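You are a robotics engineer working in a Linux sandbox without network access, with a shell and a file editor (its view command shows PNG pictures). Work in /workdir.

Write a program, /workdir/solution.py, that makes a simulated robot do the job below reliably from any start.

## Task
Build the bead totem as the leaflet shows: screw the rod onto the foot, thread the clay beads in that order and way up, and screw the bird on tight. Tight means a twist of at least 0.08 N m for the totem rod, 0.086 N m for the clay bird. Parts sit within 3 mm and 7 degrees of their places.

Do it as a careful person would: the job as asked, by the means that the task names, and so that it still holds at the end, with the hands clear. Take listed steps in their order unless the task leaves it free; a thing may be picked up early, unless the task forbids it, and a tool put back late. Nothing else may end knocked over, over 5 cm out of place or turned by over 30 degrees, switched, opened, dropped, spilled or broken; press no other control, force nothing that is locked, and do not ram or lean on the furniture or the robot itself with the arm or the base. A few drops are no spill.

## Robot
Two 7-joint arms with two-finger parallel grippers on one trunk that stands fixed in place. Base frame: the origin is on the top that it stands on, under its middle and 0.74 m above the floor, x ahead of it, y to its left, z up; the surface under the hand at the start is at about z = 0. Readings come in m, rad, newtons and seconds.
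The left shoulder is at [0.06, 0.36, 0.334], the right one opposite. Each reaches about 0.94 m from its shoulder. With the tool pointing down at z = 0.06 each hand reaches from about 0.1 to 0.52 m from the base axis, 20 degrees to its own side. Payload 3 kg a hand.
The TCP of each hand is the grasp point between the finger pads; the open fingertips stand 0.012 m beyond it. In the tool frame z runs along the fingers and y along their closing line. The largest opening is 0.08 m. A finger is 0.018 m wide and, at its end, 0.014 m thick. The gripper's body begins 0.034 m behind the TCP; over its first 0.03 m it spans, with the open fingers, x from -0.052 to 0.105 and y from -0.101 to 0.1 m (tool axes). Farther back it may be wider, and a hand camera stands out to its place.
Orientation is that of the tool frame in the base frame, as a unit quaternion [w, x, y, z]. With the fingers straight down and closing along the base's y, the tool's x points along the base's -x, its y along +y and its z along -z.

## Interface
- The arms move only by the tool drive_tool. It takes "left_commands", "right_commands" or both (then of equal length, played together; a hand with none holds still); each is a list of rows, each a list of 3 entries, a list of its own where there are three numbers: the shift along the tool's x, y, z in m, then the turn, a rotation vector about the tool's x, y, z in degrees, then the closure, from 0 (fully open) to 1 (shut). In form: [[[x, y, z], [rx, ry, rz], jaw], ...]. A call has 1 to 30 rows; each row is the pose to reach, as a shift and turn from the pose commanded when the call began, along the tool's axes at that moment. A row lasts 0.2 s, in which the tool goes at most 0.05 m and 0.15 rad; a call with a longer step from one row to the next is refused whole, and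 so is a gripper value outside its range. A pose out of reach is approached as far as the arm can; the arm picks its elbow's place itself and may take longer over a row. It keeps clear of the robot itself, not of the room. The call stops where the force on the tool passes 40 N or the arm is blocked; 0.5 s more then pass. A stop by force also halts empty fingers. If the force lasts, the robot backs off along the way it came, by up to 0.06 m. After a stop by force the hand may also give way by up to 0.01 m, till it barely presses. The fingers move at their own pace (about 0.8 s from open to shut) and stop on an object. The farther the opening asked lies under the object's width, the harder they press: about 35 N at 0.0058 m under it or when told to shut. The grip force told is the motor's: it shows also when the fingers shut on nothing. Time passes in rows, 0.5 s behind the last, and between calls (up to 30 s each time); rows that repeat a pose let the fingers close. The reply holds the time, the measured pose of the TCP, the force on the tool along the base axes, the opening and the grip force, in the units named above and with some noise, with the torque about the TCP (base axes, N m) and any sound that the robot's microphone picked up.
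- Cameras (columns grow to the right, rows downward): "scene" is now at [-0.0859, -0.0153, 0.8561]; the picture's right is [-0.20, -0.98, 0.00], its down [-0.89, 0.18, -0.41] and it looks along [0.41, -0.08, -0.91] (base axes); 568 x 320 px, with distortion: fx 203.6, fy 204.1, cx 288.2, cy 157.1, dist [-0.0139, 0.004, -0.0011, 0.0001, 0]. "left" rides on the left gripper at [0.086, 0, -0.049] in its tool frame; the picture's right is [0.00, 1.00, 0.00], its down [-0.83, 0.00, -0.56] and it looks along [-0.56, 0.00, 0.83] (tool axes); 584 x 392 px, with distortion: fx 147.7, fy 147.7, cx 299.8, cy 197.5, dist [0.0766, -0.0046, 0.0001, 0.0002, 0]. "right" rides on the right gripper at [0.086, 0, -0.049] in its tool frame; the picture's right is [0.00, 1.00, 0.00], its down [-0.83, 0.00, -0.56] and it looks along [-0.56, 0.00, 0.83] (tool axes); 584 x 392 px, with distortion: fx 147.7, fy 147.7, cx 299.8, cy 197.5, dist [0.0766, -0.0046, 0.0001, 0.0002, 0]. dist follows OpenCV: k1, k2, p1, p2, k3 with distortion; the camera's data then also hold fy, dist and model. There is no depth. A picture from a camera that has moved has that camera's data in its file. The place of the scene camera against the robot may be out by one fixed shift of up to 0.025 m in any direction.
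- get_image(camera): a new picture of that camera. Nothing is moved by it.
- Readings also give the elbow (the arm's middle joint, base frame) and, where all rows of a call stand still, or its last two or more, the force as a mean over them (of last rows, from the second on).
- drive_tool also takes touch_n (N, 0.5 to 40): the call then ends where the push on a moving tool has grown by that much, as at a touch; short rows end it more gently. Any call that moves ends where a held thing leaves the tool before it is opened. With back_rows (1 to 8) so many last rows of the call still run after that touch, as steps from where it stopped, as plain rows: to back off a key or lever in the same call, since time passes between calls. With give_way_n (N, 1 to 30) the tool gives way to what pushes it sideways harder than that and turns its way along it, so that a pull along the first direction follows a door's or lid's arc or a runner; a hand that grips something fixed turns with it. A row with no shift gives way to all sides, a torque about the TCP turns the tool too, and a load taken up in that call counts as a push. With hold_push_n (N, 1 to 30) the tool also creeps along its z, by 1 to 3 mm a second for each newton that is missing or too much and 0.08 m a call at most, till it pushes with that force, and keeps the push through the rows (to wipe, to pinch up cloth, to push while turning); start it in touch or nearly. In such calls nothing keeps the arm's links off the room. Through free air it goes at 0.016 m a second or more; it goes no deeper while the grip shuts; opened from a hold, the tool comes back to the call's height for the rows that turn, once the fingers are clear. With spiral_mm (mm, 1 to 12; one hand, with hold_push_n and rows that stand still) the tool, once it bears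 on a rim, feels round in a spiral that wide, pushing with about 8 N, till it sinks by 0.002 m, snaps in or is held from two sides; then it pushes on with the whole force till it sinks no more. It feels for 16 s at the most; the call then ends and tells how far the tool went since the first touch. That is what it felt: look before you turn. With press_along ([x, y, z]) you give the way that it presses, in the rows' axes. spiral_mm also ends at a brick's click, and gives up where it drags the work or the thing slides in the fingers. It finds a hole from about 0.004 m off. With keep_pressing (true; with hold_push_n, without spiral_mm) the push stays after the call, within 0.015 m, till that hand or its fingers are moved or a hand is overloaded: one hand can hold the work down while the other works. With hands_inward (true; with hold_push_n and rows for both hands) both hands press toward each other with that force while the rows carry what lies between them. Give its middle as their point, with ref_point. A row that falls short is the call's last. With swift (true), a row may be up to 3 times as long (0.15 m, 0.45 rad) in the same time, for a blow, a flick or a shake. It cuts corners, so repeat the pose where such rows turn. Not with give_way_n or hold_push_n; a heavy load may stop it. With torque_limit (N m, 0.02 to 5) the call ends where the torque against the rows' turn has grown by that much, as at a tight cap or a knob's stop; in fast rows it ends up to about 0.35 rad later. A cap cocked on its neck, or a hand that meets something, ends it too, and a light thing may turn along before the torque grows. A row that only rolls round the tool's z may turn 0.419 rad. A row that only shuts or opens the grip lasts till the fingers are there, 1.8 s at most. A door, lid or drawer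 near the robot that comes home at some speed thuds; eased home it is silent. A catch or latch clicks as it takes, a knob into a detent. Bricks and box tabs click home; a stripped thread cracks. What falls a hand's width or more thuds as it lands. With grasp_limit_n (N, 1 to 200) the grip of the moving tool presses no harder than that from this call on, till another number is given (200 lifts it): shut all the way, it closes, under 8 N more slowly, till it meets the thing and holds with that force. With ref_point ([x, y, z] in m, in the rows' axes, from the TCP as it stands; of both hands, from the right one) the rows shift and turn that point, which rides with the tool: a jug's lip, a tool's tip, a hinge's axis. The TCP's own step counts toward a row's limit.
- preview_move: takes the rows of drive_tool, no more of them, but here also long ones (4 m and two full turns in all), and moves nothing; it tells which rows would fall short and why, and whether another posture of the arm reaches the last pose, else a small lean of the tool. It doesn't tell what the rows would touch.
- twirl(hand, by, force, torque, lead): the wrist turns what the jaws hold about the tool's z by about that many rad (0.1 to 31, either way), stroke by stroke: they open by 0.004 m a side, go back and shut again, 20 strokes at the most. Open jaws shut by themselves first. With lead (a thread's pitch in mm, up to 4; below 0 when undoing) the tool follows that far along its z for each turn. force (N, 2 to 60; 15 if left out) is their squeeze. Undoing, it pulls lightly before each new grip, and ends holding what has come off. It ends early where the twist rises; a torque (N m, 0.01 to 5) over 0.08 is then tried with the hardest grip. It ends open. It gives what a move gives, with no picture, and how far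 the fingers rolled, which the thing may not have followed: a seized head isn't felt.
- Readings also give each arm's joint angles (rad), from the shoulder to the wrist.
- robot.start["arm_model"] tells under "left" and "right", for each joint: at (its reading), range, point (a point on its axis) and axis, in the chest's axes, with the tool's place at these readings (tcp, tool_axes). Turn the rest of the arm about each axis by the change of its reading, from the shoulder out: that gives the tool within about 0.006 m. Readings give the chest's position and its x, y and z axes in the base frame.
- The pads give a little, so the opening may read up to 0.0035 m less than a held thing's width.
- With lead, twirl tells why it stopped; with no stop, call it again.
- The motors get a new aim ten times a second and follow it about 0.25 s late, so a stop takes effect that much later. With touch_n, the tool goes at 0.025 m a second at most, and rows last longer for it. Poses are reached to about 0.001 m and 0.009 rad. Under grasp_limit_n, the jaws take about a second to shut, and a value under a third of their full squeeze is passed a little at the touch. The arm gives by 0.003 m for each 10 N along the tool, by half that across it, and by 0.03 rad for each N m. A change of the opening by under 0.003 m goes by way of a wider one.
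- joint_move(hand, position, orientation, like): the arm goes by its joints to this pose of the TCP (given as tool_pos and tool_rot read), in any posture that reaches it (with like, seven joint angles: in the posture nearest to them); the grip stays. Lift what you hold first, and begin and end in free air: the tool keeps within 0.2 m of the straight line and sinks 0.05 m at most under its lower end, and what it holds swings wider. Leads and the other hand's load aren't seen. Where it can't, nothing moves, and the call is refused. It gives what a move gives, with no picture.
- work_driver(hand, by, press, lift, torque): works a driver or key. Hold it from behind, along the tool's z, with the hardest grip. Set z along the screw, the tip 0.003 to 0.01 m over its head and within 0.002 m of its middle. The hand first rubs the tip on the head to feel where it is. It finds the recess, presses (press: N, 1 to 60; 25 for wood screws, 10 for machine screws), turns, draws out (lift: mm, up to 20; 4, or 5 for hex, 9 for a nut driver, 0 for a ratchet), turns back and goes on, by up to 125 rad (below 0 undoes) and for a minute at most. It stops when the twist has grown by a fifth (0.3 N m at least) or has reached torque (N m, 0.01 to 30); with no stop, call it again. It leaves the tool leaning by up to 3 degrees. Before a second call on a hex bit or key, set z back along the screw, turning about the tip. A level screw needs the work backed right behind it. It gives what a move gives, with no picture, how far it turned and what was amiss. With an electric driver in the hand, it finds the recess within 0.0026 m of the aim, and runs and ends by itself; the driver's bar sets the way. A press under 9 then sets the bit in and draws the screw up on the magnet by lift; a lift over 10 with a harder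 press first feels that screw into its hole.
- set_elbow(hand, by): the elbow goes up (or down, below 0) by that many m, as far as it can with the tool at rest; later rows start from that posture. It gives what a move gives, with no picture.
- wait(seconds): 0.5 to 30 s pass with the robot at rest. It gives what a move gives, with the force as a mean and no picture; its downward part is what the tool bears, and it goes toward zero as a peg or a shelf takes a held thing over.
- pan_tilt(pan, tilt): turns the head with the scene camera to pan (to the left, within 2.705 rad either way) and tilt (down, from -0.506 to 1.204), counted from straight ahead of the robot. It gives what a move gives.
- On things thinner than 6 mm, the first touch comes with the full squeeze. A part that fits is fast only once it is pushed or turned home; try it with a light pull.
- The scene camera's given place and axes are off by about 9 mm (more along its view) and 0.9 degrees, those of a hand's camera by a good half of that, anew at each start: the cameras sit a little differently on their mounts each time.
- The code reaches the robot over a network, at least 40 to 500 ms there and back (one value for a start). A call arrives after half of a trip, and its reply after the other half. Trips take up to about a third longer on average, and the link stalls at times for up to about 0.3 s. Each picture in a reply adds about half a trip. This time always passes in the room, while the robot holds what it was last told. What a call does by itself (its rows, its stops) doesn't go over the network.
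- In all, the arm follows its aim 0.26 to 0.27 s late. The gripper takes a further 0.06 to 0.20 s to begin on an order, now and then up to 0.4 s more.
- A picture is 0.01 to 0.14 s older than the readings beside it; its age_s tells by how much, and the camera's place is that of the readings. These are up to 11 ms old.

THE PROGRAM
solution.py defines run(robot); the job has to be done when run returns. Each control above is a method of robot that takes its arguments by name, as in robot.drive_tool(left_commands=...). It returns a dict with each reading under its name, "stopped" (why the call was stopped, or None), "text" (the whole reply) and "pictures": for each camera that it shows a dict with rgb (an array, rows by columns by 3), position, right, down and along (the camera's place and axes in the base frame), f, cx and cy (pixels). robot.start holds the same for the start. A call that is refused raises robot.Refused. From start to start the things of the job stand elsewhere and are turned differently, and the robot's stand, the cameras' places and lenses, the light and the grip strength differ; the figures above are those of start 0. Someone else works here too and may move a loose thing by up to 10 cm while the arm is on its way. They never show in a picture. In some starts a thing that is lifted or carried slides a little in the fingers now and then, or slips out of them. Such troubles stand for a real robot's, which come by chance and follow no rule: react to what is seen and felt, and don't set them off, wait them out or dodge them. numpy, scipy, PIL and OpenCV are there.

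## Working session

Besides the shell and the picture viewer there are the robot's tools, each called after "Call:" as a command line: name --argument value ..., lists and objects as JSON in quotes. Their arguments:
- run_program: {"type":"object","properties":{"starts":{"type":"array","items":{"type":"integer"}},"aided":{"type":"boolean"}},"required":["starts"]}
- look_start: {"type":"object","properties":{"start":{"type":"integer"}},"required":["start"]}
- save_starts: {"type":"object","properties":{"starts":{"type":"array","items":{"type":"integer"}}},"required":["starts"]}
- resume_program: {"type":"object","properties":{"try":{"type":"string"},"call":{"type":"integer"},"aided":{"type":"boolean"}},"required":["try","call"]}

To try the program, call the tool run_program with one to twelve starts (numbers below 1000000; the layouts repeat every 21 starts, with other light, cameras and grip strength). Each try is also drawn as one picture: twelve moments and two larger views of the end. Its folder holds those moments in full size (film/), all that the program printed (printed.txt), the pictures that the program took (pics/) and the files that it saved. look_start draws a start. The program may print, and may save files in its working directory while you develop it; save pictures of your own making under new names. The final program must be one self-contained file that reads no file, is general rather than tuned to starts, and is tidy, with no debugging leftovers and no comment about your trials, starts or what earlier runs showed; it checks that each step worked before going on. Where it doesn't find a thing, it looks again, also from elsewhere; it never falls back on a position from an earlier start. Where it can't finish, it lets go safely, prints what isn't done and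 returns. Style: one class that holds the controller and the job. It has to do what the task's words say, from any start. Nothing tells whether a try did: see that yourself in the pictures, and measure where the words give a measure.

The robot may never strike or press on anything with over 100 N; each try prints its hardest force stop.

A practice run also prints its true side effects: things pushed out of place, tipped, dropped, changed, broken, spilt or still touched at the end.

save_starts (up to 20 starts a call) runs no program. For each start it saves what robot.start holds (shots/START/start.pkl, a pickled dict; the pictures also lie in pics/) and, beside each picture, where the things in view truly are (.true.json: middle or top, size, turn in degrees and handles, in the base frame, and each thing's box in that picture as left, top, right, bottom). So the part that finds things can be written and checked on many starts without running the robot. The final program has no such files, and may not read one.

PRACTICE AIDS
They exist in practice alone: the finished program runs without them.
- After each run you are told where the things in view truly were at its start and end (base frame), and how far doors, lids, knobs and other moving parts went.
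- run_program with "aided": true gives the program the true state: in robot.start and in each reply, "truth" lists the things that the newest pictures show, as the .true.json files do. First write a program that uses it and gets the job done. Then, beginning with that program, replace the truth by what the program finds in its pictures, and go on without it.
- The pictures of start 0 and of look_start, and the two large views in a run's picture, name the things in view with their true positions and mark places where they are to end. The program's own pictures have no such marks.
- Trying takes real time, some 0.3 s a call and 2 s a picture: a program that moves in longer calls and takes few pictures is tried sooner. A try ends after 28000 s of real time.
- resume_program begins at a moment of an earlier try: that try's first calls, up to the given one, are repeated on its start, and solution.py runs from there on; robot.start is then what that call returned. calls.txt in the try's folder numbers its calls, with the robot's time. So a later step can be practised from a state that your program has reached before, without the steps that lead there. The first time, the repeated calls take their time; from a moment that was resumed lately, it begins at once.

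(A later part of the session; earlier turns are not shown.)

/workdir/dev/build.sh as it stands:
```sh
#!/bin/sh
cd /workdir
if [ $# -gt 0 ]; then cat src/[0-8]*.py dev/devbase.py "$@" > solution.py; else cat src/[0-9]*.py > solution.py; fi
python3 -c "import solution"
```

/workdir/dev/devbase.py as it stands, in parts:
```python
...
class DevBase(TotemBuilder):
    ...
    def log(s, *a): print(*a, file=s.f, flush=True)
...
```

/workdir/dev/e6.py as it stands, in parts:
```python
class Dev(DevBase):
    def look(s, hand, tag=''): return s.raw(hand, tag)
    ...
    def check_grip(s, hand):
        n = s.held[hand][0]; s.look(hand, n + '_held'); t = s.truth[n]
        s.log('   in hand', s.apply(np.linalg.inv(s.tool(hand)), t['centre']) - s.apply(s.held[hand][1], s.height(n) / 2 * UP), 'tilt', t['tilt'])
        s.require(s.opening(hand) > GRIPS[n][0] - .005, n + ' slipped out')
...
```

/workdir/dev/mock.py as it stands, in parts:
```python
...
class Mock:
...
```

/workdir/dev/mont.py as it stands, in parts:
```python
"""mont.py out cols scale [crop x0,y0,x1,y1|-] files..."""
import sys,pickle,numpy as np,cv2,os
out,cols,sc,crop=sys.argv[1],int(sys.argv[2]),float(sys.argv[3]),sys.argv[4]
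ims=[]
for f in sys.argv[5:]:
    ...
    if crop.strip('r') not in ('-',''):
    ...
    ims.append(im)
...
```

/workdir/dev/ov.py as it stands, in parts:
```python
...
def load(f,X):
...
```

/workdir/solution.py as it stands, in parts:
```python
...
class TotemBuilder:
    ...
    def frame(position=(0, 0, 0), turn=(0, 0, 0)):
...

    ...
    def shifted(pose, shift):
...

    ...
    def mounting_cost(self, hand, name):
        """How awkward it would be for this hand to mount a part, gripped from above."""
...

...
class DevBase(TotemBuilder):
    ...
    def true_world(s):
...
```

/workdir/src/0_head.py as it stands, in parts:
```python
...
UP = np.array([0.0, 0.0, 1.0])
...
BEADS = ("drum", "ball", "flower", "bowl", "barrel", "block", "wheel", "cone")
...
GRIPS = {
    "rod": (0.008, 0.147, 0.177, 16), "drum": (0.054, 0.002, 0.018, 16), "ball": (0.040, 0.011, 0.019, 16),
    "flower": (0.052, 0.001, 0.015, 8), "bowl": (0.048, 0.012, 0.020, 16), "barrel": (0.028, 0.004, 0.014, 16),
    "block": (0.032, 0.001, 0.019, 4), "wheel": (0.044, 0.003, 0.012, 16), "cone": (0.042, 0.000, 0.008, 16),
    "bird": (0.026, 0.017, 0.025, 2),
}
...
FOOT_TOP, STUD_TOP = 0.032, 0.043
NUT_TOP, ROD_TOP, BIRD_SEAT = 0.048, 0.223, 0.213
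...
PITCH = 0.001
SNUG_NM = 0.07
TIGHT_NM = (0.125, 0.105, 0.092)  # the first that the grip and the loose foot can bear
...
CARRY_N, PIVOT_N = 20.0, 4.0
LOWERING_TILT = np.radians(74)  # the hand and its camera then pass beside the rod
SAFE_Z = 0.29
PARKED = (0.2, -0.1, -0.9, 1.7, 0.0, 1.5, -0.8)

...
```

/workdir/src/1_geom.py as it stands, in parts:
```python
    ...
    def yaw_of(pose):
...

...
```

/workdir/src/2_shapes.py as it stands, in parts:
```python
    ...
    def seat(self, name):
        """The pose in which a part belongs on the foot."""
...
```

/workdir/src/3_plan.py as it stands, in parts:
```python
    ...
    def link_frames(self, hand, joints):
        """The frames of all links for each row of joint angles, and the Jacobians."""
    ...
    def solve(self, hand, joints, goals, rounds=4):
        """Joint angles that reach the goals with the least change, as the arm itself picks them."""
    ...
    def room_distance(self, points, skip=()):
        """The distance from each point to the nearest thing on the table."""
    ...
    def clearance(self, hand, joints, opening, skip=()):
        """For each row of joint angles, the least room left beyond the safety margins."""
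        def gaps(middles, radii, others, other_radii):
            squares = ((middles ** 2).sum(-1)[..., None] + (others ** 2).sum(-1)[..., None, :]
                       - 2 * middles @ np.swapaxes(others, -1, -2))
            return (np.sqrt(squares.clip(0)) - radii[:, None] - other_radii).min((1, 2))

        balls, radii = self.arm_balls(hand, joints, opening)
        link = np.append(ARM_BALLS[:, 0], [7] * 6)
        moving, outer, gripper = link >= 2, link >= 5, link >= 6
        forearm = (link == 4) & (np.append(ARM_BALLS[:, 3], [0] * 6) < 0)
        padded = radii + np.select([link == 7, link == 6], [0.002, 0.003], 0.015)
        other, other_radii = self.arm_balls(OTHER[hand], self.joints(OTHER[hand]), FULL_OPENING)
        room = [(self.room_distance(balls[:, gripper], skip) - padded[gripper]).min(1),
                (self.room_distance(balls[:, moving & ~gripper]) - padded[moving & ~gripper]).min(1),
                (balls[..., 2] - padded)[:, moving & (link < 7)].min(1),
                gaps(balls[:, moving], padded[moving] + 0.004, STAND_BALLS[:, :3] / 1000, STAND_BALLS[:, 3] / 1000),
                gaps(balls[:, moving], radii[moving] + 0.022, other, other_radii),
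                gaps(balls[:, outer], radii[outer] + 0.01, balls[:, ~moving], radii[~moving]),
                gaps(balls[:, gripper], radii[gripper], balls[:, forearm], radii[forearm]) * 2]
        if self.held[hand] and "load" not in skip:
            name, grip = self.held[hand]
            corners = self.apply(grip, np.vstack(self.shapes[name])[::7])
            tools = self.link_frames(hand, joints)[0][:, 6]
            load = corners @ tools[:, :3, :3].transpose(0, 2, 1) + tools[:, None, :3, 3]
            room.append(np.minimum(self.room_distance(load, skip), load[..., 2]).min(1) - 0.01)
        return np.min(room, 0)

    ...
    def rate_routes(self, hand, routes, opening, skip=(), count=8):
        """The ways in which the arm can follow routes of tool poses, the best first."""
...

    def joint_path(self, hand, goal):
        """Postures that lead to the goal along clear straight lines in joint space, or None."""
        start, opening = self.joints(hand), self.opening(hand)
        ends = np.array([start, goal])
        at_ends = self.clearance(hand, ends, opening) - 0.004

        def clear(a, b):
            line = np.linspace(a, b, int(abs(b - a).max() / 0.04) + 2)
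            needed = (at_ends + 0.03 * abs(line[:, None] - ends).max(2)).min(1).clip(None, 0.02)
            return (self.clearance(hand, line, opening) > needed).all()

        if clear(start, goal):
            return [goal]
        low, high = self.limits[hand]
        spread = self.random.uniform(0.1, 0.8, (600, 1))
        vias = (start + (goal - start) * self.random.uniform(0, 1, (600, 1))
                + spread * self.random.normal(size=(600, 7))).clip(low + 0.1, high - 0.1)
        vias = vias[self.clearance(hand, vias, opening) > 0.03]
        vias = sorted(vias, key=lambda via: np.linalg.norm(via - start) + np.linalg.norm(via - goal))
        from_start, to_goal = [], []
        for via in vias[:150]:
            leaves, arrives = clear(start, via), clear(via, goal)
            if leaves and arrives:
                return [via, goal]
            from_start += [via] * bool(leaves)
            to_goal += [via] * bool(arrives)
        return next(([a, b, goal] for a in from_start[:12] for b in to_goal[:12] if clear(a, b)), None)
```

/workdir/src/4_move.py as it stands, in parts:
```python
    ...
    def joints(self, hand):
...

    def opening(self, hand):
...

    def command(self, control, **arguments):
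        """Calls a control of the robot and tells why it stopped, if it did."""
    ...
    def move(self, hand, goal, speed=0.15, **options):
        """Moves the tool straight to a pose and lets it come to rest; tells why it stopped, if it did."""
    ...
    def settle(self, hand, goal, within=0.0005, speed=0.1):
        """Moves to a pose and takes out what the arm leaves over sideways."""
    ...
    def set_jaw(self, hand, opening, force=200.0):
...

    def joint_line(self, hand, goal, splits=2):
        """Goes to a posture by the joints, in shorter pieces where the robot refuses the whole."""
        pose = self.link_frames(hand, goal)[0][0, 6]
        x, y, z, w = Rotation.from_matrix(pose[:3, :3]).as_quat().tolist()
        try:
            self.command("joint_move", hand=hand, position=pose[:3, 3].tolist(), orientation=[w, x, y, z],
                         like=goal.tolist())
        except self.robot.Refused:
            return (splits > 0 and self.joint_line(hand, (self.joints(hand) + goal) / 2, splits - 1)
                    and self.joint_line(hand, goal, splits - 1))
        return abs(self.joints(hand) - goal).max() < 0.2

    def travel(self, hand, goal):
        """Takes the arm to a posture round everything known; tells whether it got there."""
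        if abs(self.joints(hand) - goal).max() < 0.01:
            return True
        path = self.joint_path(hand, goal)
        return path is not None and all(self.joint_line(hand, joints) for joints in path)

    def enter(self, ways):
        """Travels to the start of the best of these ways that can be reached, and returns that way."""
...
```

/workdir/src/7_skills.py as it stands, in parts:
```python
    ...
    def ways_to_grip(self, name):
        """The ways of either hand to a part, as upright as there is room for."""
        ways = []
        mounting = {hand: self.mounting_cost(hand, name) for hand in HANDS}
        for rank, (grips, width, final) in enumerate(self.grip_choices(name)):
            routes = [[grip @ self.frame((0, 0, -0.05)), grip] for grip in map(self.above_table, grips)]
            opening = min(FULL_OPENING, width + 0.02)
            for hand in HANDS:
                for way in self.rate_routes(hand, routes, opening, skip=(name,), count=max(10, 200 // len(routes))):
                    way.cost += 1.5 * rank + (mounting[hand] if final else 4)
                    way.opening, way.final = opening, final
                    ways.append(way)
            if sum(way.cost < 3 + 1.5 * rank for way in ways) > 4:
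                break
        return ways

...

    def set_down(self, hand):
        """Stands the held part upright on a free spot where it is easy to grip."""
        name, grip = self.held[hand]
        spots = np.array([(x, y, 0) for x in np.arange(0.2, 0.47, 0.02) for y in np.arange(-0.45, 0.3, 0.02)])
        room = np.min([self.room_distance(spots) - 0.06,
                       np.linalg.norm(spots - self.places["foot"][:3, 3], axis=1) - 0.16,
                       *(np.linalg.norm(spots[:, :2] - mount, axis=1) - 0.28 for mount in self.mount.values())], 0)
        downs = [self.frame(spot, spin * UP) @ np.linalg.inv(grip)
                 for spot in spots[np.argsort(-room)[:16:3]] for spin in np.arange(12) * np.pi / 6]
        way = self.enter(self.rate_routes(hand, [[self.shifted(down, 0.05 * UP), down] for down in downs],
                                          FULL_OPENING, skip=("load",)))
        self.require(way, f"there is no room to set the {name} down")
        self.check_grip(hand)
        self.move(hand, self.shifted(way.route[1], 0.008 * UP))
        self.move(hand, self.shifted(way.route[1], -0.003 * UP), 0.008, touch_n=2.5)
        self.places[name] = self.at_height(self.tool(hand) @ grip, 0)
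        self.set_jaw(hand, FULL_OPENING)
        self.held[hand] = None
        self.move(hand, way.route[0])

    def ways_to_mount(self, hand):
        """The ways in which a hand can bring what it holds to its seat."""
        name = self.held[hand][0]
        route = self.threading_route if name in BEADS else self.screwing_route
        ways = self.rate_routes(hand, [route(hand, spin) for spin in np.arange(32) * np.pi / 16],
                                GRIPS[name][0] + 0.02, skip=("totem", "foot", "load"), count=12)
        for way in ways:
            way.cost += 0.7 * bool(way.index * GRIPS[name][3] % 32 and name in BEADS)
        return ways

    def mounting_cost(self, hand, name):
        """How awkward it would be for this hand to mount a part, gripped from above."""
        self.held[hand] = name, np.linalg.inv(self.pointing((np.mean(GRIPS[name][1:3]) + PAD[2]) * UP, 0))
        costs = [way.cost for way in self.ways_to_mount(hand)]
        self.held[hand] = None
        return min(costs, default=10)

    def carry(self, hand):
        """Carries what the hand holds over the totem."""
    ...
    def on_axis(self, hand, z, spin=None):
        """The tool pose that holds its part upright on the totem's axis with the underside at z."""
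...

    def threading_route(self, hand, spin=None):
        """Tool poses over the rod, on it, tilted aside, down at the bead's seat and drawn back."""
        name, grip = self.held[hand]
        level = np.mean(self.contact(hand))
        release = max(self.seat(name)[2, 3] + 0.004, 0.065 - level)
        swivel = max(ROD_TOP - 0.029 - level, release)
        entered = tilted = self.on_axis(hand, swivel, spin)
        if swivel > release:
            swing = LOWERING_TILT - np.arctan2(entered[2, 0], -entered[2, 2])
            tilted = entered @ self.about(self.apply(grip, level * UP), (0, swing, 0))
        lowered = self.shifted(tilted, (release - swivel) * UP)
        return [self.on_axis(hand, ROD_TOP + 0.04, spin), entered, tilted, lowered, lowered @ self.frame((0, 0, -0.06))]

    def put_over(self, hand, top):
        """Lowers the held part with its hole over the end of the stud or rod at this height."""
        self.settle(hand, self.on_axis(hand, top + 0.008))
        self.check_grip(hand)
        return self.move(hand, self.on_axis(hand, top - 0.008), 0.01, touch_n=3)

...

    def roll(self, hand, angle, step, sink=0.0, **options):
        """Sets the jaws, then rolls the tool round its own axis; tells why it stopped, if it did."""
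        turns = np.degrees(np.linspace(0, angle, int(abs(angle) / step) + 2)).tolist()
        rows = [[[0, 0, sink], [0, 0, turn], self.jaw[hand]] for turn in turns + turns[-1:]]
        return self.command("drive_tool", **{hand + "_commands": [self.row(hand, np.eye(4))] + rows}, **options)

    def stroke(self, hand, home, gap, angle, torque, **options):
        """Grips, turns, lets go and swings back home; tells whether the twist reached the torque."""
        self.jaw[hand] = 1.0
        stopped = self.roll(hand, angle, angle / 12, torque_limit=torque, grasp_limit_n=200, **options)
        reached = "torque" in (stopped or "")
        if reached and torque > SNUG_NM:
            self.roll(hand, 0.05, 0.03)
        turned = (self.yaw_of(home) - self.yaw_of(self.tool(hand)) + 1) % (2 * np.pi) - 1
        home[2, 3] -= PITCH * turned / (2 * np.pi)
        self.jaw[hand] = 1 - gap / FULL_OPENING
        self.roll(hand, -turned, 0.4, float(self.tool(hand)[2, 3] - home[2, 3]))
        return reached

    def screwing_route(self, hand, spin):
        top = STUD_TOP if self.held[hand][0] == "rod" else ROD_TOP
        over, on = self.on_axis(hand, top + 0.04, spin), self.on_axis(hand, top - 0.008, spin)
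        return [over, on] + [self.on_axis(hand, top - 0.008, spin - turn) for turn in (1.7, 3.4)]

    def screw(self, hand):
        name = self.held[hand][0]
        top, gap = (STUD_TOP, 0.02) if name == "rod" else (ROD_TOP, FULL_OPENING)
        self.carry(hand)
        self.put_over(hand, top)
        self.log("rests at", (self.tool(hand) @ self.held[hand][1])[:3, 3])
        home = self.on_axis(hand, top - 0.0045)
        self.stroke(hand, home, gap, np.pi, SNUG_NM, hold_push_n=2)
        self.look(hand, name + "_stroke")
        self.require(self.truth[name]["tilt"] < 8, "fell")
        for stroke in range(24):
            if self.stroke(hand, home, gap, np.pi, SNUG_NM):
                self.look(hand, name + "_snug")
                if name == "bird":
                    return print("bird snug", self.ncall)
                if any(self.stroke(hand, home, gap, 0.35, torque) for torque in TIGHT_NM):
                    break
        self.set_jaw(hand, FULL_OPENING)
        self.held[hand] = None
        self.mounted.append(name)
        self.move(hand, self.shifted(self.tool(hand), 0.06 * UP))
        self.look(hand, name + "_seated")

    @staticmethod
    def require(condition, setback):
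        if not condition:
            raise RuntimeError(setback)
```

View /workdir/v/a.png

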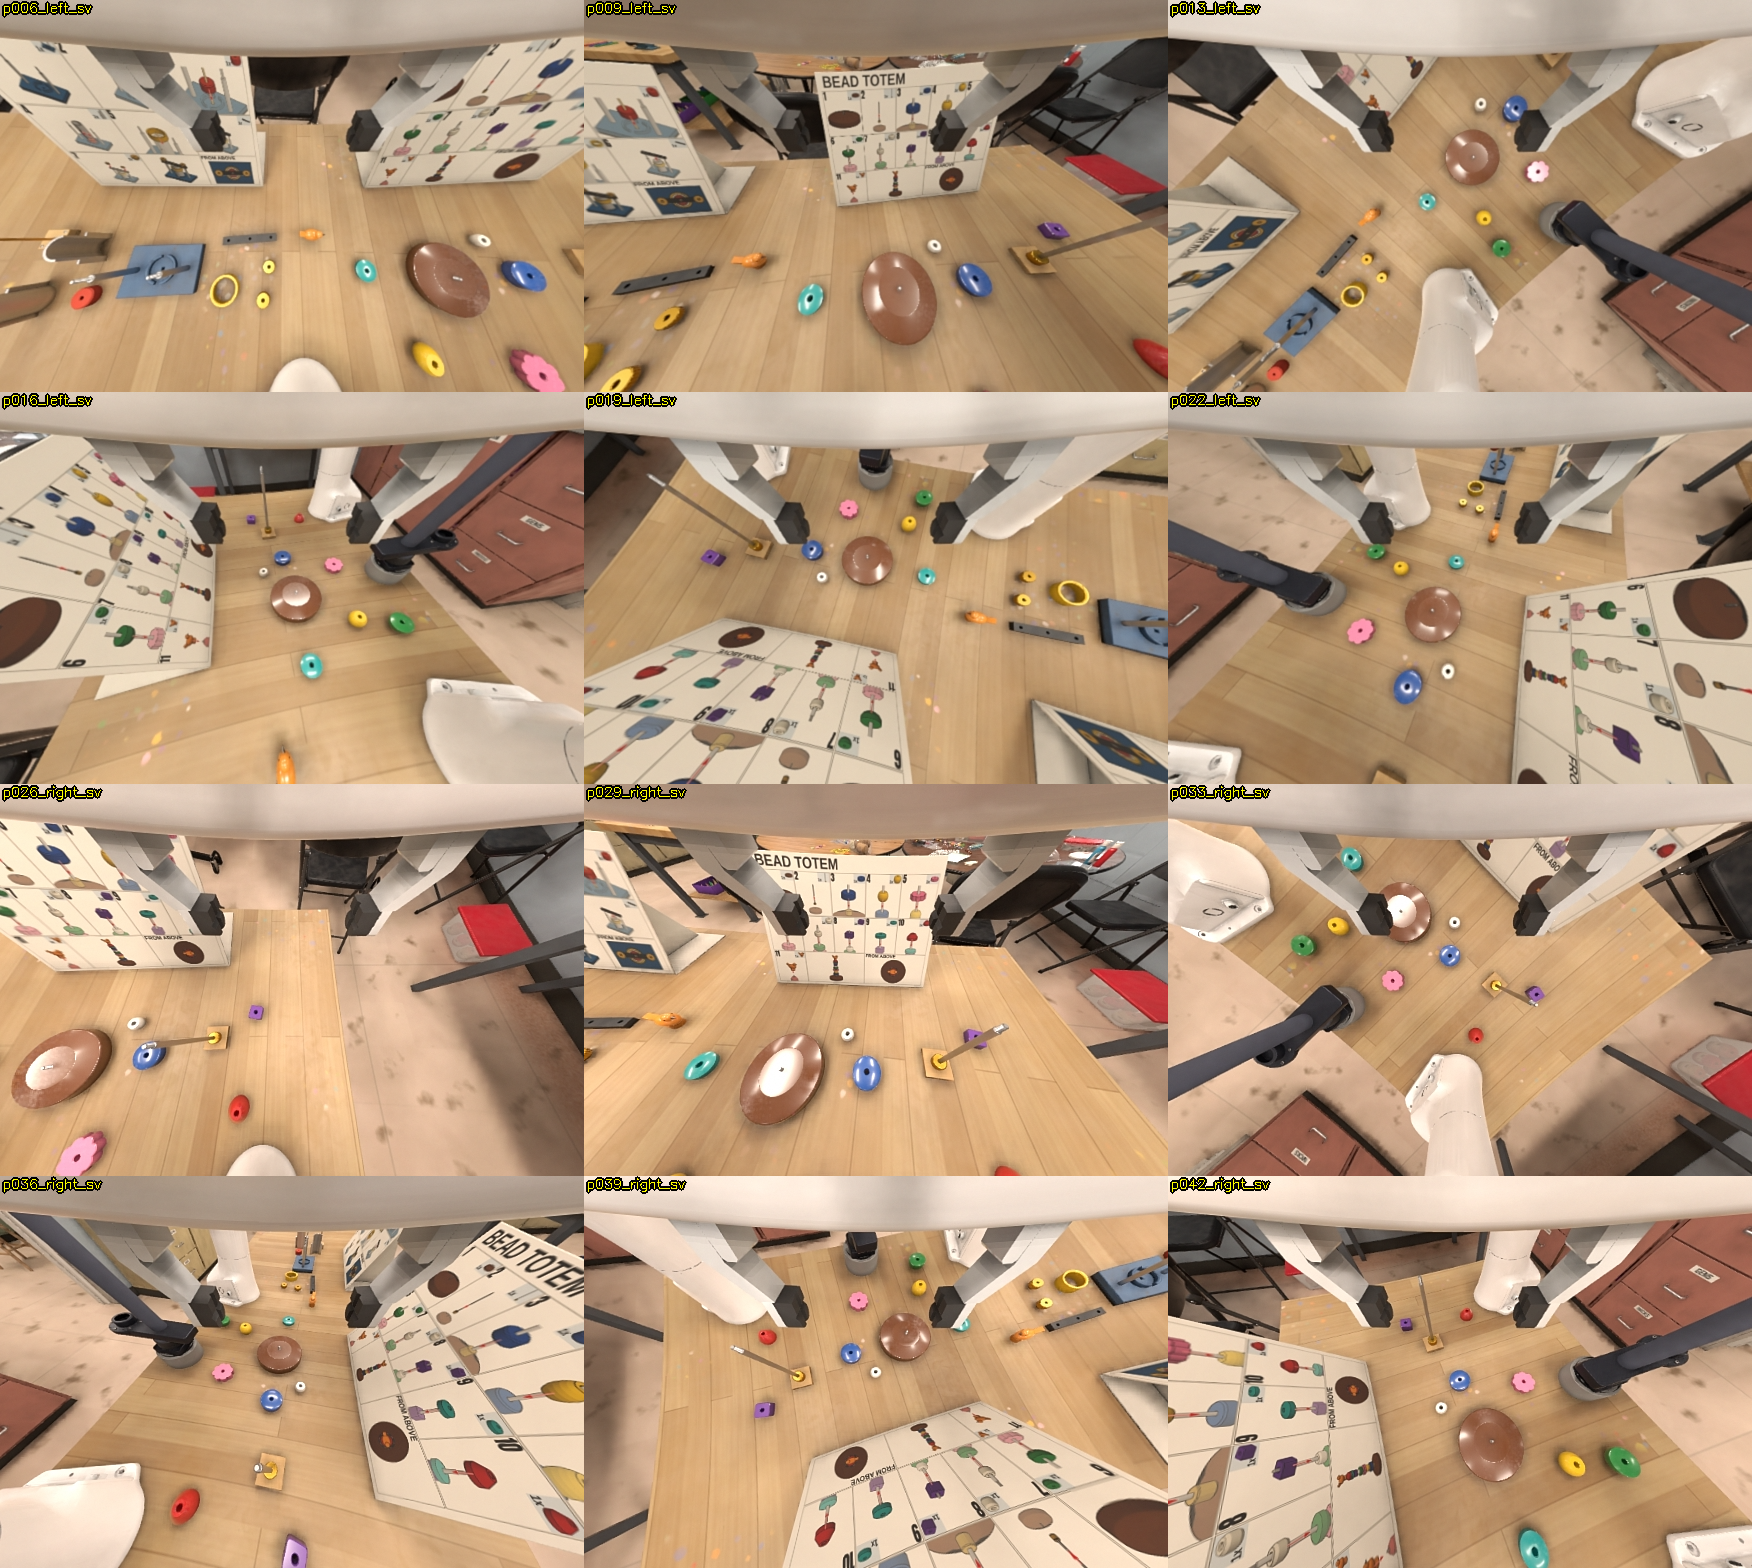

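```bash
cd /workdir; cat dev/mock.py dev/t2.py dev/t3.py
```

```text
"""kinematic stand-in, only to catch crashes"""
import sys,os,pickle,json,time; sys.path.insert(0,'/workdir')
import numpy as np, solution as S
from scipy.spatial.transform import Rotation as Rot
class Mock:
    class Refused(Exception): pass
    def __init__(m,n):
        m.start=pickle.load(open(f'/workdir/shots/{n}/start.pkl','rb'))
        m.T=[t for c in ['scene','left','right'] for t in json.load(open(f'/workdir/shots/{n}/pics/000_{c}.true.json'))['things']]
        rod=[t for t in m.T if t['name']=='totem rod'][0]['centre']; fx,fy=rod[0]-.04,rod[1]+.29
        mk=lambda name,x,y,size,yaw=-90:dict(name=name,centre=[x,y,size[2]/2],size=size,yaw=yaw,tilt=0,foot_top_z=[0,size[2]])
        m.T+=[mk('totem foot',fx,fy,[.136,.136,.043]),mk('leaflet',fx+.309,fy+.62,[.42,.193,.265]),mk('thumb nut',fx+.008,fy+.385,[.028,.028,.016]),mk('thumb nut',fx-.055,fy+.395,[.028,.028,.016]),mk('wick',fx+.07,fy+.435,[.06,.02,.012]),mk('mold foot',fx+.01,fy+.62,[.15,.1,.118])]
        if n==1: m.T.append(mk('clay flower bead',.217,-.387,[.052,.052,.016],-33))
        m.start['truth']=m.T; m.r=dict(m.start); m.k=S.TotemBuilder(m)
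    def out(m,h,q,dt):
        P=m.k.link_frames(h,q)[0][0,6]; x,y,z,w=Rot.from_matrix(P[:3,:3]).as_quat()
        m.r=dict(m.r,**{h+'_joint angles':list(np.ravel(q)),h+'_tool_pos':P[:3,3].round(4).tolist(),h+'_tool_rot':[w,x,y,z],'clock':round(m.r['clock']+dt,1)},pictures={}); m.r.pop('arm_model',0); return m.r
    def drive_tool(m,**a):
        for h in S.HANDS:
            if h+'_commands' in a:
                rows=a[h+'_commands']; json.dumps(rows); assert len(rows)<=30
                q=m.r[h+'_joint angles']; P=m.k.link_frames(h,q)[0][0,6]
                for d,w,j in rows: q,_=m.k.solve(h,q,P@m.k.frame(d,np.radians(w)))
                m.r[h+'_opening']=max(.055,.08*(1-j)); m.out(h,q,.7+.2*len(rows))
        return m.r
    def joint_move(m,hand,position,orientation,like): return m.out(hand,like,3)
    def wait(m,seconds): return m.r
    def get_image(m,camera): return m.start
if __name__=='__main__':
    os.makedirs('/tmp/mock',exist_ok=True); os.chdir('/tmp/mock'); t=time.time(); m=Mock(int(sys.argv[1])); S.run(m); print('ok',m.r['clock'],time.time()-t)
import sys; sys.path.insert(0,'dev')
from mock import *
import solution as S
os.chdir('/tmp')
for n in map(int,sys.argv[1:]):
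    m=Mock(n); s=S.DevBase(m); s.true_world()
    for h in S.HANDS: s.now=m.out(h,np.array(S.PARKED),0)
    out=[];t=time.time()
    for name in ('rod',)+S.BEADS+('bird',):
        if name not in s.places: out.append(name+'?'); s.mounted.append(name); continue
        W=s.ways_to_grip(name)
        p=s.places.pop(name)
        if not W: out.append(f'{name} NONE {p[:2,3]}'); s.mounted.append(name); continue
        w=min(W,key=lambda w:w.cost); h=w.hand; s.held[h]=name,np.linalg.inv(w.route[1])@p
        T=sorted(s.ways_to_mount(h),key=lambda w:w.cost)
        if w.cost>5 or not T or T[0].cost>3: out.append(f"{name[:3]} {h[0]}{np.degrees(np.arctan2(w.route[1][2,0],-w.route[1][2,2])):.0f} {w.cost:.1f}{'' if w.final else 'R'}/"+(f'{T[0].cost:.1f}' if T else 'NONE' if w.final else 'relay'))
        s.held[h]=None; s.mounted.append(name)
    print(n,'|'.join(out),round(time.time()-t))
import sys; sys.path.insert(0,'dev')
from mock import *
import solution as S, inspect, textwrap
os.chdir('/tmp')
src=textwrap.dedent(inspect.getsource(S.TotemBuilder.clearance)).replace('return np.min(room, 0)','return np.array(room)').replace('def clearance','def parts'); exec(src,S.__dict__)
for a in sys.argv[1:]:
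    n,name=a.split(':'); m=Mock(int(n)); s=S.DevBase(m); s.true_world()
    for h in S.HANDS: s.now=m.out(h,np.array(S.PARKED),0)
    O=('rod',)+S.BEADS+('bird',)
    for k in O[:O.index(name)]: s.places.pop(k,0); s.mounted.append(k)
    G,w,_=list(s.grip_choices(name))[-1]; G=np.array([s.above_table(g) for g in G])
    for h in S.HANDS:
        i,q=s.postures(h,G,20); R=S.parts(s,h,q,min(.08,w+.02),(name,)); c=R.min(0); seen=set()
        for k in np.argsort(-c):
            if i[k] in seen: continue
            g=G[i[k]]; b,r=s.arm_balls(h,q[k],w+.02); b=b[0]; D=np.linalg.norm(b[:,None]-S.STAND_BALLS[:,:3]/1e3,axis=2)-r[:,None]-S.STAND_BALLS[:,3]/1e3; D[:8]=9; u,v=np.unravel_index(D.argmin(),D.shape)
            seen.add(i[k]); print('  ',h,'lean',round(np.degrees(np.arctan2(g[2,0],-g[2,2]))),'az',round(np.degrees(s.yaw_of(g))),(R[:,k]*1000).round(),'slack',s.joint_room(h,q[k]).round(2),u,S.STAND_BALLS[v])
            if len(seen)>3: break
```

```bash
cd /workdir; python3 - <<'E'
import re
p='src/3_plan.py'; s=open(p).read()
i=s.index('    def joint_path')
s=s[:i]+'''    def joint_path(self, hand, goal):
        """Postures that lead to the goal along clear straight lines in joint space, or None."""
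        opening, (low, high) = self.opening(hand), self.limits[hand]
        ends = np.array([self.joints(hand), goal])
        at_ends = self.clearance(hand, ends, opening) - 0.004

        def advance(start, aim):
            """The farthest posture toward the aim, and whether it is the aim itself."""
            line = np.linspace(start, aim, int(abs(aim - start).max() / 0.03) + 2)
            needed = (at_ends + 0.02 * abs(line[:, None] - ends).max(2)).min(1).clip(None, 0.015)
            blocked = np.flatnonzero(self.clearance(hand, line, opening) <= needed)
            return (line[max(blocked[0] - 2, 0)], False) if len(blocked) else (aim, True)

        def nearest(paths, joints):
            return min(paths, key=lambda path: np.linalg.norm(path[-1] - joints))

        def straightened(path):
            reach = next((k for k in range(len(path) - 1, 1, -1) if advance(path[0], path[k])[1]), 1)
            return [path[reach]] + (straightened(path[reach:]) if reach < len(path) - 1 else [])

        if advance(*ends)[1]:
            return [goal]
        trees = [[ends[0]]], [[goal]]
        for attempt in range(1200):
            side = attempt % 2
            if attempt % 4 < 2:
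                path = trees[side][self.random.integers(len(trees[side]))]
                tool = self.link_frames(hand, path[-1])[0][0, 6] @ self.frame(turn=self.random.normal(0, 0.25, 3))
                aim = self.solve(hand, path[-1] + self.random.normal(0, 0.15, 7),
                                 self.shifted(tool, self.random.normal(0.06 * UP, 0.06)))[0][0]
            else:
                aim = self.random.normal(self.random.dirichlet((1, 1)) @ ends, self.random.uniform(0.1, 1))
                path = nearest(trees[side], aim)
            reached = advance(path[-1], aim.clip(low + 0.06, high - 0.06))[0]
            if abs(reached - path[-1]).max() > 0.05:
                facing = nearest(trees[1 - side], reached)
                met, joined = advance(facing[-1], reached)
                if joined:
                    return straightened((path + [reached] + facing[::-1])[::1 - 2 * side])
                trees[side].append(path + [reached])
                if abs(met - facing[-1]).max() > 0.05:
                    trees[1 - side].append(facing + [met])
        return None

'''
s=s.replace('''            room.append(np.minimum(self.room_distance(load, skip), load[..., 2]).min(1) - 0.01)
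''','''            room += [np.minimum(self.room_distance(load, skip), load[..., 2]).min(1) - 0.01,
                     CARRY_CEILING - tools[:, 2, 3],
                     CARRY_RANGE - np.linalg.norm(tools[:, :2, 3] - self.places["foot"][:2, 3], axis=1)]
''')
open(p,'w').write(s)
p='src/0_head.py'; s=open(p).read()
s=s.replace('SAFE_Z = 0.29\n','CARRY_CEILING, CARRY_RANGE = 0.38, 0.54  # parts are carried low and over the table\n')
open(p,'w').write(s)
p='src/4_move.py'; s=open(p).read()
i=s.index('    def joint_line'); j=s.index('    def travel')
s=s[:i]+'''    def joint_line(self, hand, goal, splits=3):
        """Goes to a posture by the joints, in pieces on which the tool goes nearly straight."""
        start = self.joints(hand)
        poses = self.link_frames(hand, np.linspace(start, goal, 20))[0][:, 6]
        track = poses[:, :3, 3]
        bulge = np.linalg.norm(track - np.linspace(track[0], track[-1], 20), axis=1).max()
        if not splits or (bulge < 0.17 and track[:, 2].min() > track[[0, -1], 2].min() - 0.04):
            x, y, z, w = Rotation.from_matrix(poses[-1, :3, :3]).as_quat().tolist()
            try:
                self.command("joint_move", hand=hand, position=track[-1].tolist(), orientation=[w, x, y, z],
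                             like=goal.tolist())
                return abs(self.joints(hand) - goal).max() < 0.2
            except self.robot.Refused:
                if not splits:
                    return False
        return self.joint_line(hand, (start + goal) / 2, splits - 1) and self.joint_line(hand, goal, splits - 1)

'''+s[j:]
open(p,'w').write(s)
E
cat > dev/t2.py <<'E'
import sys; sys.path.insert(0,'dev')
from mock import *
import solution as S
os.chdir('/tmp')
for n in map(int,sys.argv[1:]):
    m=Mock(n); s=S.DevBase(m); s.true_world()
    out=[];t=time.time()
    for name in ('rod',)+S.BEADS+('bird',):
        for h in S.HANDS: s.now=m.out(h,np.array(S.PARKED),0); m.r[h+'_opening']=.08
        if name not in s.places: out.append(name+'?'); s.mounted.append(name); continue
        t0=time.time(); c=s.ncall; W=s.ways_to_grip(name); w=s.enter(W)
        p=s.places.pop(name)
        if not w: out.append(f'{name} NONE {len(W)} {p[:2,3]}'); s.mounted.append(name); continue
        h=w.hand; s.held[h]=name,np.linalg.inv(w.route[1])@p; m.r[h+'_opening']=S.GRIPS[name][0]
        if w.final: T=s.enter(s.ways_to_mount(h))
        else: T=s.enter(s.ways_to_set_down(h))
        s.held[h]=None; s.mounted.append(name)
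        if w.cost>5 or not T or T.cost>3 or not w.final or s.ncall-c>7: out.append(f"{name[:3]} {h[0]}{np.degrees(np.arctan2(w.route[1][2,0],-w.route[1][2,2])):.0f} {w.cost:.1f}{'' if w.final else 'R'}/"+(f'{T.cost:.1f}' if T else 'NONE')+f' m{s.ncall-c} {time.time()-t0:.0f}s')
    print(n,'|'.join(out),round(time.time()-t),flush=True)
E
python3 - <<'E'
p='/workdir/src/7_skills.py'; s=open(p).read()
old=s[s.index('    def set_down'):s.index('        self.require(way, f"there is no room')]
new='''    def ways_to_set_down(self, hand):
        """The ways to stand the held part upright on a free spot where it is easy to grip."""
        spots = np.array([(x, y, 0) for x in np.arange(0.2, 0.47, 0.02) for y in np.arange(-0.45, 0.3, 0.02)])
        from_foot = np.linalg.norm(spots - self.places["foot"][:3, 3], axis=1)
        room = np.min([self.room_distance(spots) - 0.06, from_foot - 0.16, 0.48 - from_foot,
                       *(np.linalg.norm(spots[:, :2] - mount, axis=1) - 0.28 for mount in self.mount.values())], 0)
        downs = [self.frame(spot, spin * UP) @ np.linalg.inv(self.held[hand][1])
                 for spot in spots[np.argsort(-room)[:16:3]] for spin in np.arange(12) * np.pi / 6]
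        return self.rate_routes(hand, [[self.shifted(down, 0.05 * UP), down] for down in downs],
                                FULL_OPENING, skip=("load",))

    def set_down(self, hand):
        name, grip = self.held[hand]
        way = self.enter(self.ways_to_set_down(hand))
'''
s=s.replace(old,new).replace('(mounting[hand] if final else 4)','(mounting[hand] if final else 12 if name == "rod" else 5)')
open(p,'w').write(s)
E
dev/build.sh dev/e6.py; export OMP_NUM_THREADS=1 OPENBLAS_NUM_THREADS=1; (python3 dev/t2.py 0 1 2 3 4 5 6 7 8 9 > /tmp/a.txt 2>&1 &  python3 dev/t2.py 10 11 12 13 14 15 16 17 18 19 20 > /tmp/b.txt 2>&1; wait); cat /tmp/a.txt /tmp/b.txt
```

```text
0 dru l0 2.5/NONE m3 1s|bow l42 5.4/0.1 m4 1s 12
1 flo l-25 5.1/4.6 m5 1s|blo l30 5.1/0.7 m8 2s 13
2 blo r42 7.6/0.2 m5 1s 12
3 bow r15 5.6/0.3 m7 2s 12
4 whe l0 1.6/0.7 m8 1s 14
5 blo l-25 6.5/1.1 m5 2s 14
6 bal r-15 6.4/3.1 m9 6s|flo r42 9.3/0.1 m10 8s|bir r48 10.1R/0.6 m3 2s 24
7 bal l-25 5.3/2.4 m8 2s 12
8 bal r0 1.4/0.9 m8 2s|flo r0 2.4/0.4 m8 1s 12
9 bir l20 10.1R/0.1 m5 2s 12
10 bir r57 11.9R/2.4 m6 2s 12
11  12
12 flo l42 7.0/0.2 m5 3s 15
13  11
14  12
15 whe l42 5.5/0.1 m8 2s|con l-15 1.7/0.1 m8 1s 12
16 bal r-15 3.2/0.8 m8 3s 13
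17  14
18 whe l30 7.1/0.0 m5 2s 13
19 bal l0 2.6/1.0 m8 1s|blo l-15 3.0/1.6 m8 2s|con l-15 2.6/0.0 m9 2s 14
20 bal r0 1.5/0.5 m10 1s 13
```

```bash
cd /workdir; cat > dev/t7.py <<'E'
import sys; sys.path.insert(0,'dev')
from mock import *
import solution as S
os.chdir('/tmp')
for n in map(int,sys.argv[1:]):
    m=Mock(n); s=S.DevBase(m); s.true_world(); o=[]
    for h in S.HANDS: s.now=m.out(h,np.array(S.PARKED),0)
    for name in ('rod','drum','ball'):
        for h in S.HANDS:
            o.append(name[0]+h[0]+' '+' '.join(f'{s.mounting_cost(h,name):.1f}' for k in range(3)))
        s.places.pop(name,0); s.mounted.append(name)
    print(n,s.places['foot'][:2,3],' | '.join(o))
E
export OMP_NUM_THREADS=1 OPENBLAS_NUM_THREADS=1; python3 dev/t7.py 0 1 2 3 4 5 6 7 9 12 18 19
```

```text
0 [ 0.28 -0.15] rl 0.0 0.0 0.0 | rr 1.9 1.6 1.9 | dl 2.0 2.1 2.0 | dr 2.2 2.2 1.8 | bl 1.9 2.3 2.3 | br 1.6 1.5 1.4
1 [ 0.28 -0.15] rl 0.0 0.0 0.0 | rr 1.9 1.6 1.9 | dl 1.2 1.2 1.3 | dr 2.0 2.0 2.1 | bl 1.0 1.1 1.1 | br 1.6 1.7 1.7
2 [ 0.28 -0.15] rl 0.0 0.0 0.0 | rr 1.9 1.6 1.9 | dl 1.7 1.7 1.8 | dr 2.2 2.2 1.8 | bl 1.1 1.2 1.2 | br 1.6 1.4 1.4
3 [0.28 0.05] rl 0.5 0.5 0.5 | rr 0.1 0.1 0.1 | dl 0.7 0.7 0.7 | dr 0.7 0.7 0.7 | bl 0.5 0.5 0.5 | br 0.4 0.4 0.4
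4 [ 0.28 -0.15] rl 0.0 0.0 0.0 | rr 1.9 1.6 1.9 | dl 2.0 2.1 2.0 | dr 2.3 2.2 2.2 | bl 1.9 2.8 2.4 | br 1.9 1.9 1.9
5 [ 0.28 -0.05] rl 0.1 0.1 0.1 | rr 0.5 0.5 0.5 | dl 0.7 0.7 0.9 | dr 0.7 0.7 0.7 | bl 0.5 0.7 0.5 | br 0.5 0.5 0.5
6 [ 0.23 -0.1 ] rl 0.0 0.0 0.0 | rr 1.7 1.5 1.7 | dl 2.1 1.5 2.2 | dr 2.4 2.4 2.4 | bl 1.0 2.2 0.9 | br 1.7 1.8 1.8
7 [ 0.28 -0.1 ] rl 0.0 0.0 0.0 | rr 1.1 1.0 1.1 | dl 2.5 2.4 2.6 | dr 1.7 1.7 1.7 | bl 1.0 1.4 1.0 | br 1.1 1.1 1.1
9 [ 0.28 -0.1 ] rl 0.0 0.0 0.0 | rr 1.1 1.0 1.1 | dl 2.3 4.4 2.4 | dr 1.3 1.3 1.3 | bl 1.7 2.0 1.3 | br 0.9 0.9 1.0
12 [ 0.23 -0.1 ] rl 0.0 0.0 0.0 | rr 1.7 1.5 1.7 | dl 2.2 2.8 2.3 | dr 2.1 2.2 2.2 | bl 1.3 1.8 1.2 | br 1.7 1.8 1.8
18 [ 0.28 -0.15] rl 0.0 0.0 0.0 | rr 1.9 1.6 1.9 | dl 1.9 2.0 1.9 | dr 2.1 2.1 2.1 | bl 1.8 1.9 1.8 | br 1.9 1.9 1.9
19 [ 0.28 -0.15] rl 0.0 0.0 0.0 | rr 1.9 1.6 1.9 | dl 3.6 3.5 3.6 | dr 2.3 2.2 2.1 | bl 1.1 1.2 1.2 | br 1.6 1.6 1.6
```

```bash
cd /workdir; F=$(for n in rod drum ball flower bowl barrel block wheel cone bird; do ls runs/014_start3/p*_${n}_held.pkl | tail -1; done; ls runs/014_start3/p*_rod_held.pkl | sed -n 2p;  ls runs/014_start3/p*_bird_held.pkl | sed -n 2p); python3 dev/mont.py v/a.png 4 2.5 r220,160,380,310 $F
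```

```text
(no output)
```

View /workdir/v/a.png

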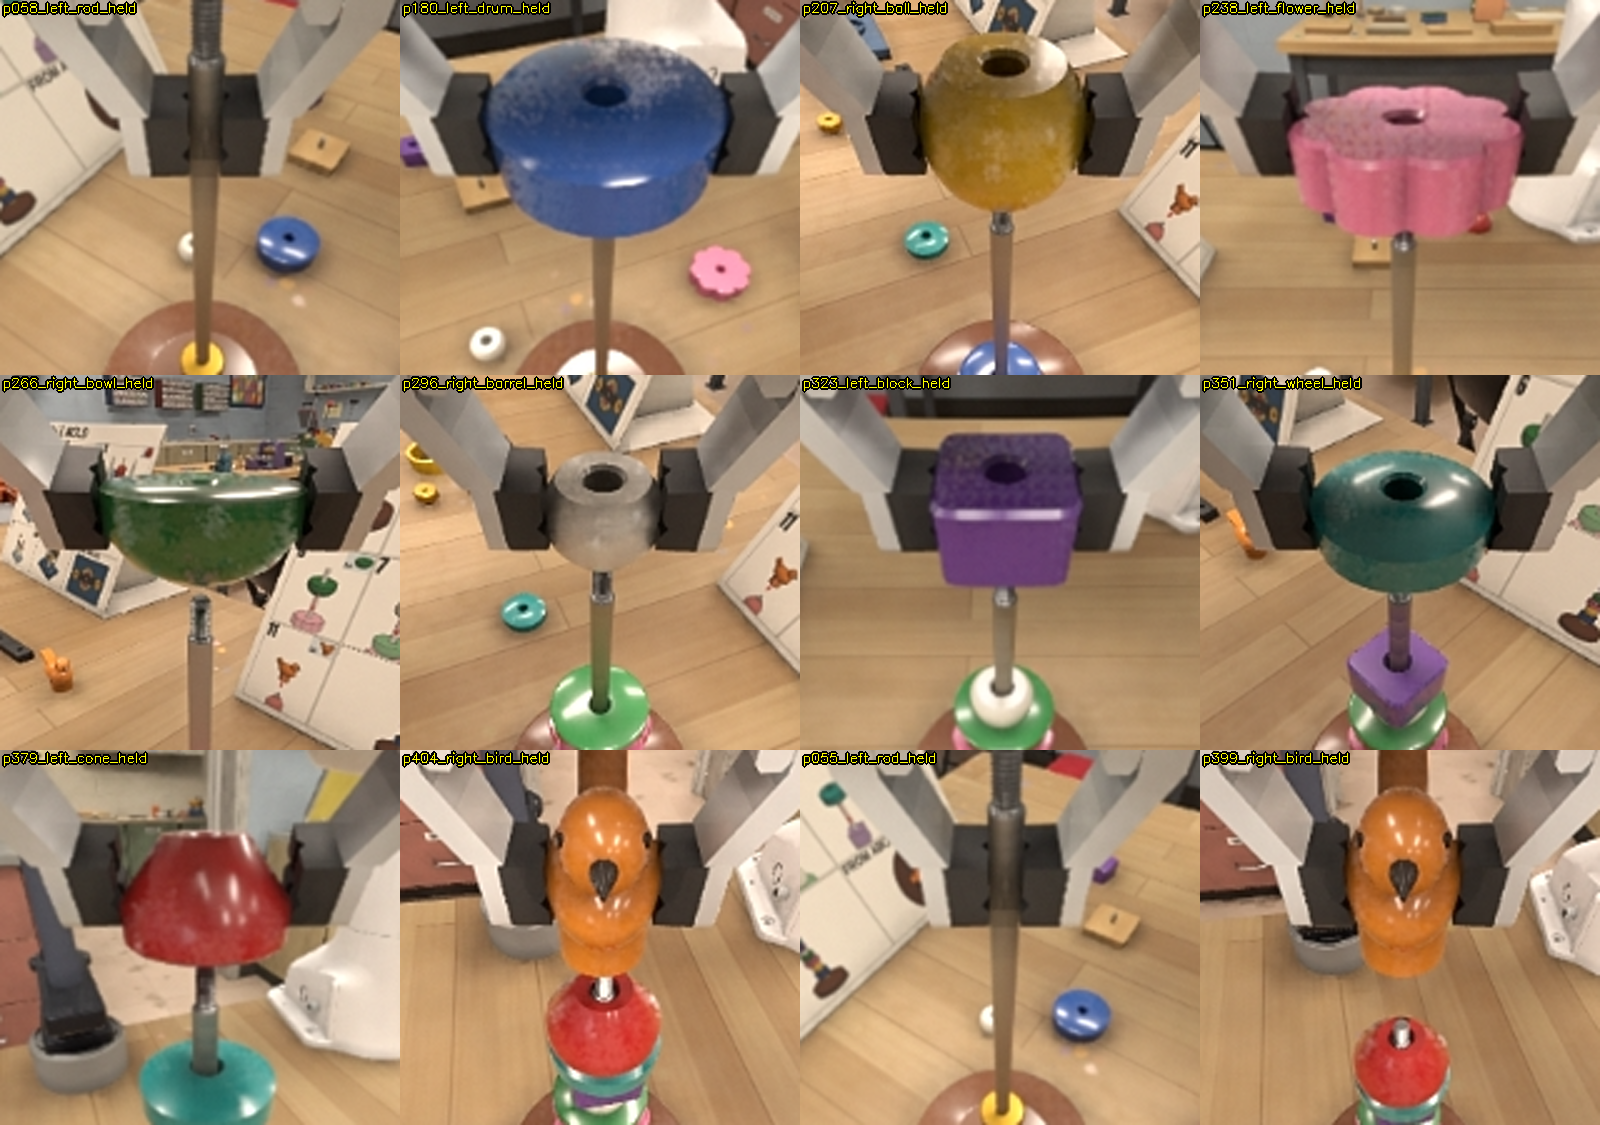

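```bash
cd /workdir; python3 - <<'E'
p='/workdir/src/7_skills.py'; s=open(p).read()
def sub(a,b,new):
    global s
    i=s.index(a); j=s.index(b,i); s=s[:i]+new+s[j:]
sub('    def ways_to_mount','    def mounting_cost','''    def ways_to_mount(self, hand):
        """The ways in which a hand can bring what it holds to its seat; a bead as near to it as there is room."""
        name, ways = self.held[hand][0], []
        for rank, gap in enumerate(RELEASE_GAPS):
            routes = [self.threading_route(hand, gap, spin) if name in BEADS else self.screwing_route(hand, spin)
                      for spin in np.arange(32) * np.pi / 16]
            for way in self.rate_routes(hand, routes, min(FULL_OPENING, GRIPS[name][0] + 0.02),
                                        skip=("totem", "foot", "load"), count=16):
                way.cost += 2.5 * rank + 0.7 * bool(way.index * GRIPS[name][3] % 32 and name in BEADS)
                way.gap = gap
                ways.append(way)
            if any(way.cost < 3.5 + 2.5 * rank for way in ways):
                break
        return ways

''')
s=s.replace('def threading_route(self, hand, spin=None)','def threading_route(self, hand, gap, spin=None)').replace('self.seat(name)[2, 3] + 0.004,','self.seat(name)[2, 3] + gap,')
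sub('    def put_over','    def roll','''    def put_over(self, hand, top, depth):
        """Lowers the held part with its hole over the end of the stud or rod at this height, that deep."""
        self.settle(hand, self.on_axis(hand, top + 0.008))
        self.check_grip(hand)
        self.move(hand, self.on_axis(hand, top - 0.008), 0.01, touch_n=3)
        self.log("rests at", (self.tool(hand) @ self.held[hand][1])[:3, 3])
        self.require((self.tool(hand) @ self.held[hand][1])[2, 3] < top - depth, "not over")

    def thread(self, hand):
        """Threads the held bead and guides it down. The bead swivels in a light grip as the hand tilts."""
        name = self.held[hand][0]
        gap = self.carry(hand).gap
        self.put_over(hand, ROD_TOP, 0.002)
        _, entered, tilted, lowered, _ = self.threading_route(hand, gap)
        self.require(not self.move(hand, entered, 0.02, touch_n=10, give_way_n=1), f"the {name} sticks on the rod")
        if tilted is not entered:
            self.set_jaw(hand, 0, PIVOT_N)
            self.move(hand, tilted, 0.06)
            self.look(hand, name + "_tilted")
            self.move(hand, lowered, touch_n=10, give_way_n=1)
        self.set_jaw(hand, min(FULL_OPENING, GRIPS[name][0] + 0.02))
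        self.held[hand] = None
        self.move(hand, self.tool(hand) @ self.frame((0, 0, -0.06)))
        self.mounted.append(name)
        self.set_jaw(hand, FULL_OPENING)
        self.look(hand, name + "_seated")

''')
sub('    def stroke','    def screwing_route','''    def twist(self, hand, angle, torque, **options):
        """Grips and turns; tells whether the twist reached the torque, and how far the hand turned."""
        before, self.jaw[hand] = self.yaw_of(self.tool(hand)), 1.0
        stopped = self.roll(hand, angle, angle / 12, torque_limit=torque, grasp_limit_n=200, give_way_n=1, **options)
        return "torque" in (stopped or ""), (before - self.yaw_of(self.tool(hand)) + 1) % (2 * np.pi) - 1

''')
sub('    def screw(self','    @staticmethod\n    def require','''    def screw(self, hand):
        name = self.held[hand][0]
        top, gap = (STUD_TOP, 0.02) if name == "rod" else (ROD_TOP, FULL_OPENING)
        self.carry(hand)
        self.put_over(hand, top, 0.002)
        home = self.on_axis(hand, top - 0.005)
        for stroke in range(24):
            snug, turned = self.twist(hand, np.pi, SNUG_NM, **({} if stroke else {"hold_push_n": 2}))
            self.jaw[hand] = 1 - gap / FULL_OPENING
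            home[2, 3] -= PITCH * turned / (2 * np.pi)
            if snug:
                break
            self.roll(hand, -turned, 0.4, float(self.tool(hand)[2, 3] - home[2, 3]))
            if not stroke:
                self.look(hand, name + "_stroke")
                self.require(self.truth[name]["tilt"] < 8, "fell")
        self.roll(hand, -np.pi * (turned > 2), 0.4)
        self.look(hand, name + "_snug")
        for _ in range(8):
            reached, turned = self.twist(hand, 0.4, TIGHT_NM[0])
            self.log("   tighten", reached, np.degrees(turned))
            self.set_jaw(hand, GRIPS[name][0] + 0.012)
            if reached and turned < 0.15:
                break
        self.set_jaw(hand, FULL_OPENING)
        self.held[hand] = None
        self.mounted.append(name)
        self.move(hand, self.shifted(self.tool(hand), 0.06 * UP))
        self.look(hand, name + "_seated")

''')
s=s.replace('for turn in (1.7, 3.4)]','for turn in (-1.2, 0, 1.8, 3.6)]')
open(p,'w').write(s)
p='/workdir/src/0_head.py'; s=open(p).read()
s=s.replace('CARRY_CEILING, C','RELEASE_GAPS = (0.004, 0.02, 0.04)\nCARRY_CEILING, C'); open(p,'w').write(s)
E
sed -i "s/                if n == 'bird': return\n//" dev/e6.py; grep -v "if n == 'bird': return" dev/e6.py > /tmp/e && cp /tmp/e dev/e6.py
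dev/build.sh dev/e6.py; export OMP_NUM_THREADS=1 OPENBLAS_NUM_THREADS=1; python3 dev/mock.py 0 & python3 dev/t7.py 0 3 6; wait
```

```text
69 rod was moved [0.32, -0.44, 0.107] 0
done 974.8
ok 974.8 27.872599840164185
0 [ 0.28 -0.15] rl 0.1 0.2 0.1 | rr 1.6 1.8 1.9 | dl 2.1 2.0 2.5 | dr 1.8 1.7 1.6 | bl 1.7 1.9 2.0 | br 1.7 1.5 1.8
3 [0.28 0.05] rl 0.5 0.5 0.5 | rr 0.2 0.2 0.2 | dl 0.7 0.7 0.7 | dr 0.7 0.7 0.7 | bl 0.5 0.5 0.5 | br 0.4 0.4 0.4
6 [ 0.23 -0.1 ] rl 0.2 0.2 0.2 | rr 1.5 1.8 1.7 | dl 2.9 2.5 2.3 | dr 2.4 2.4 2.4 | bl 1.7 0.9 0.9 | br 1.7 1.7 1.7
```

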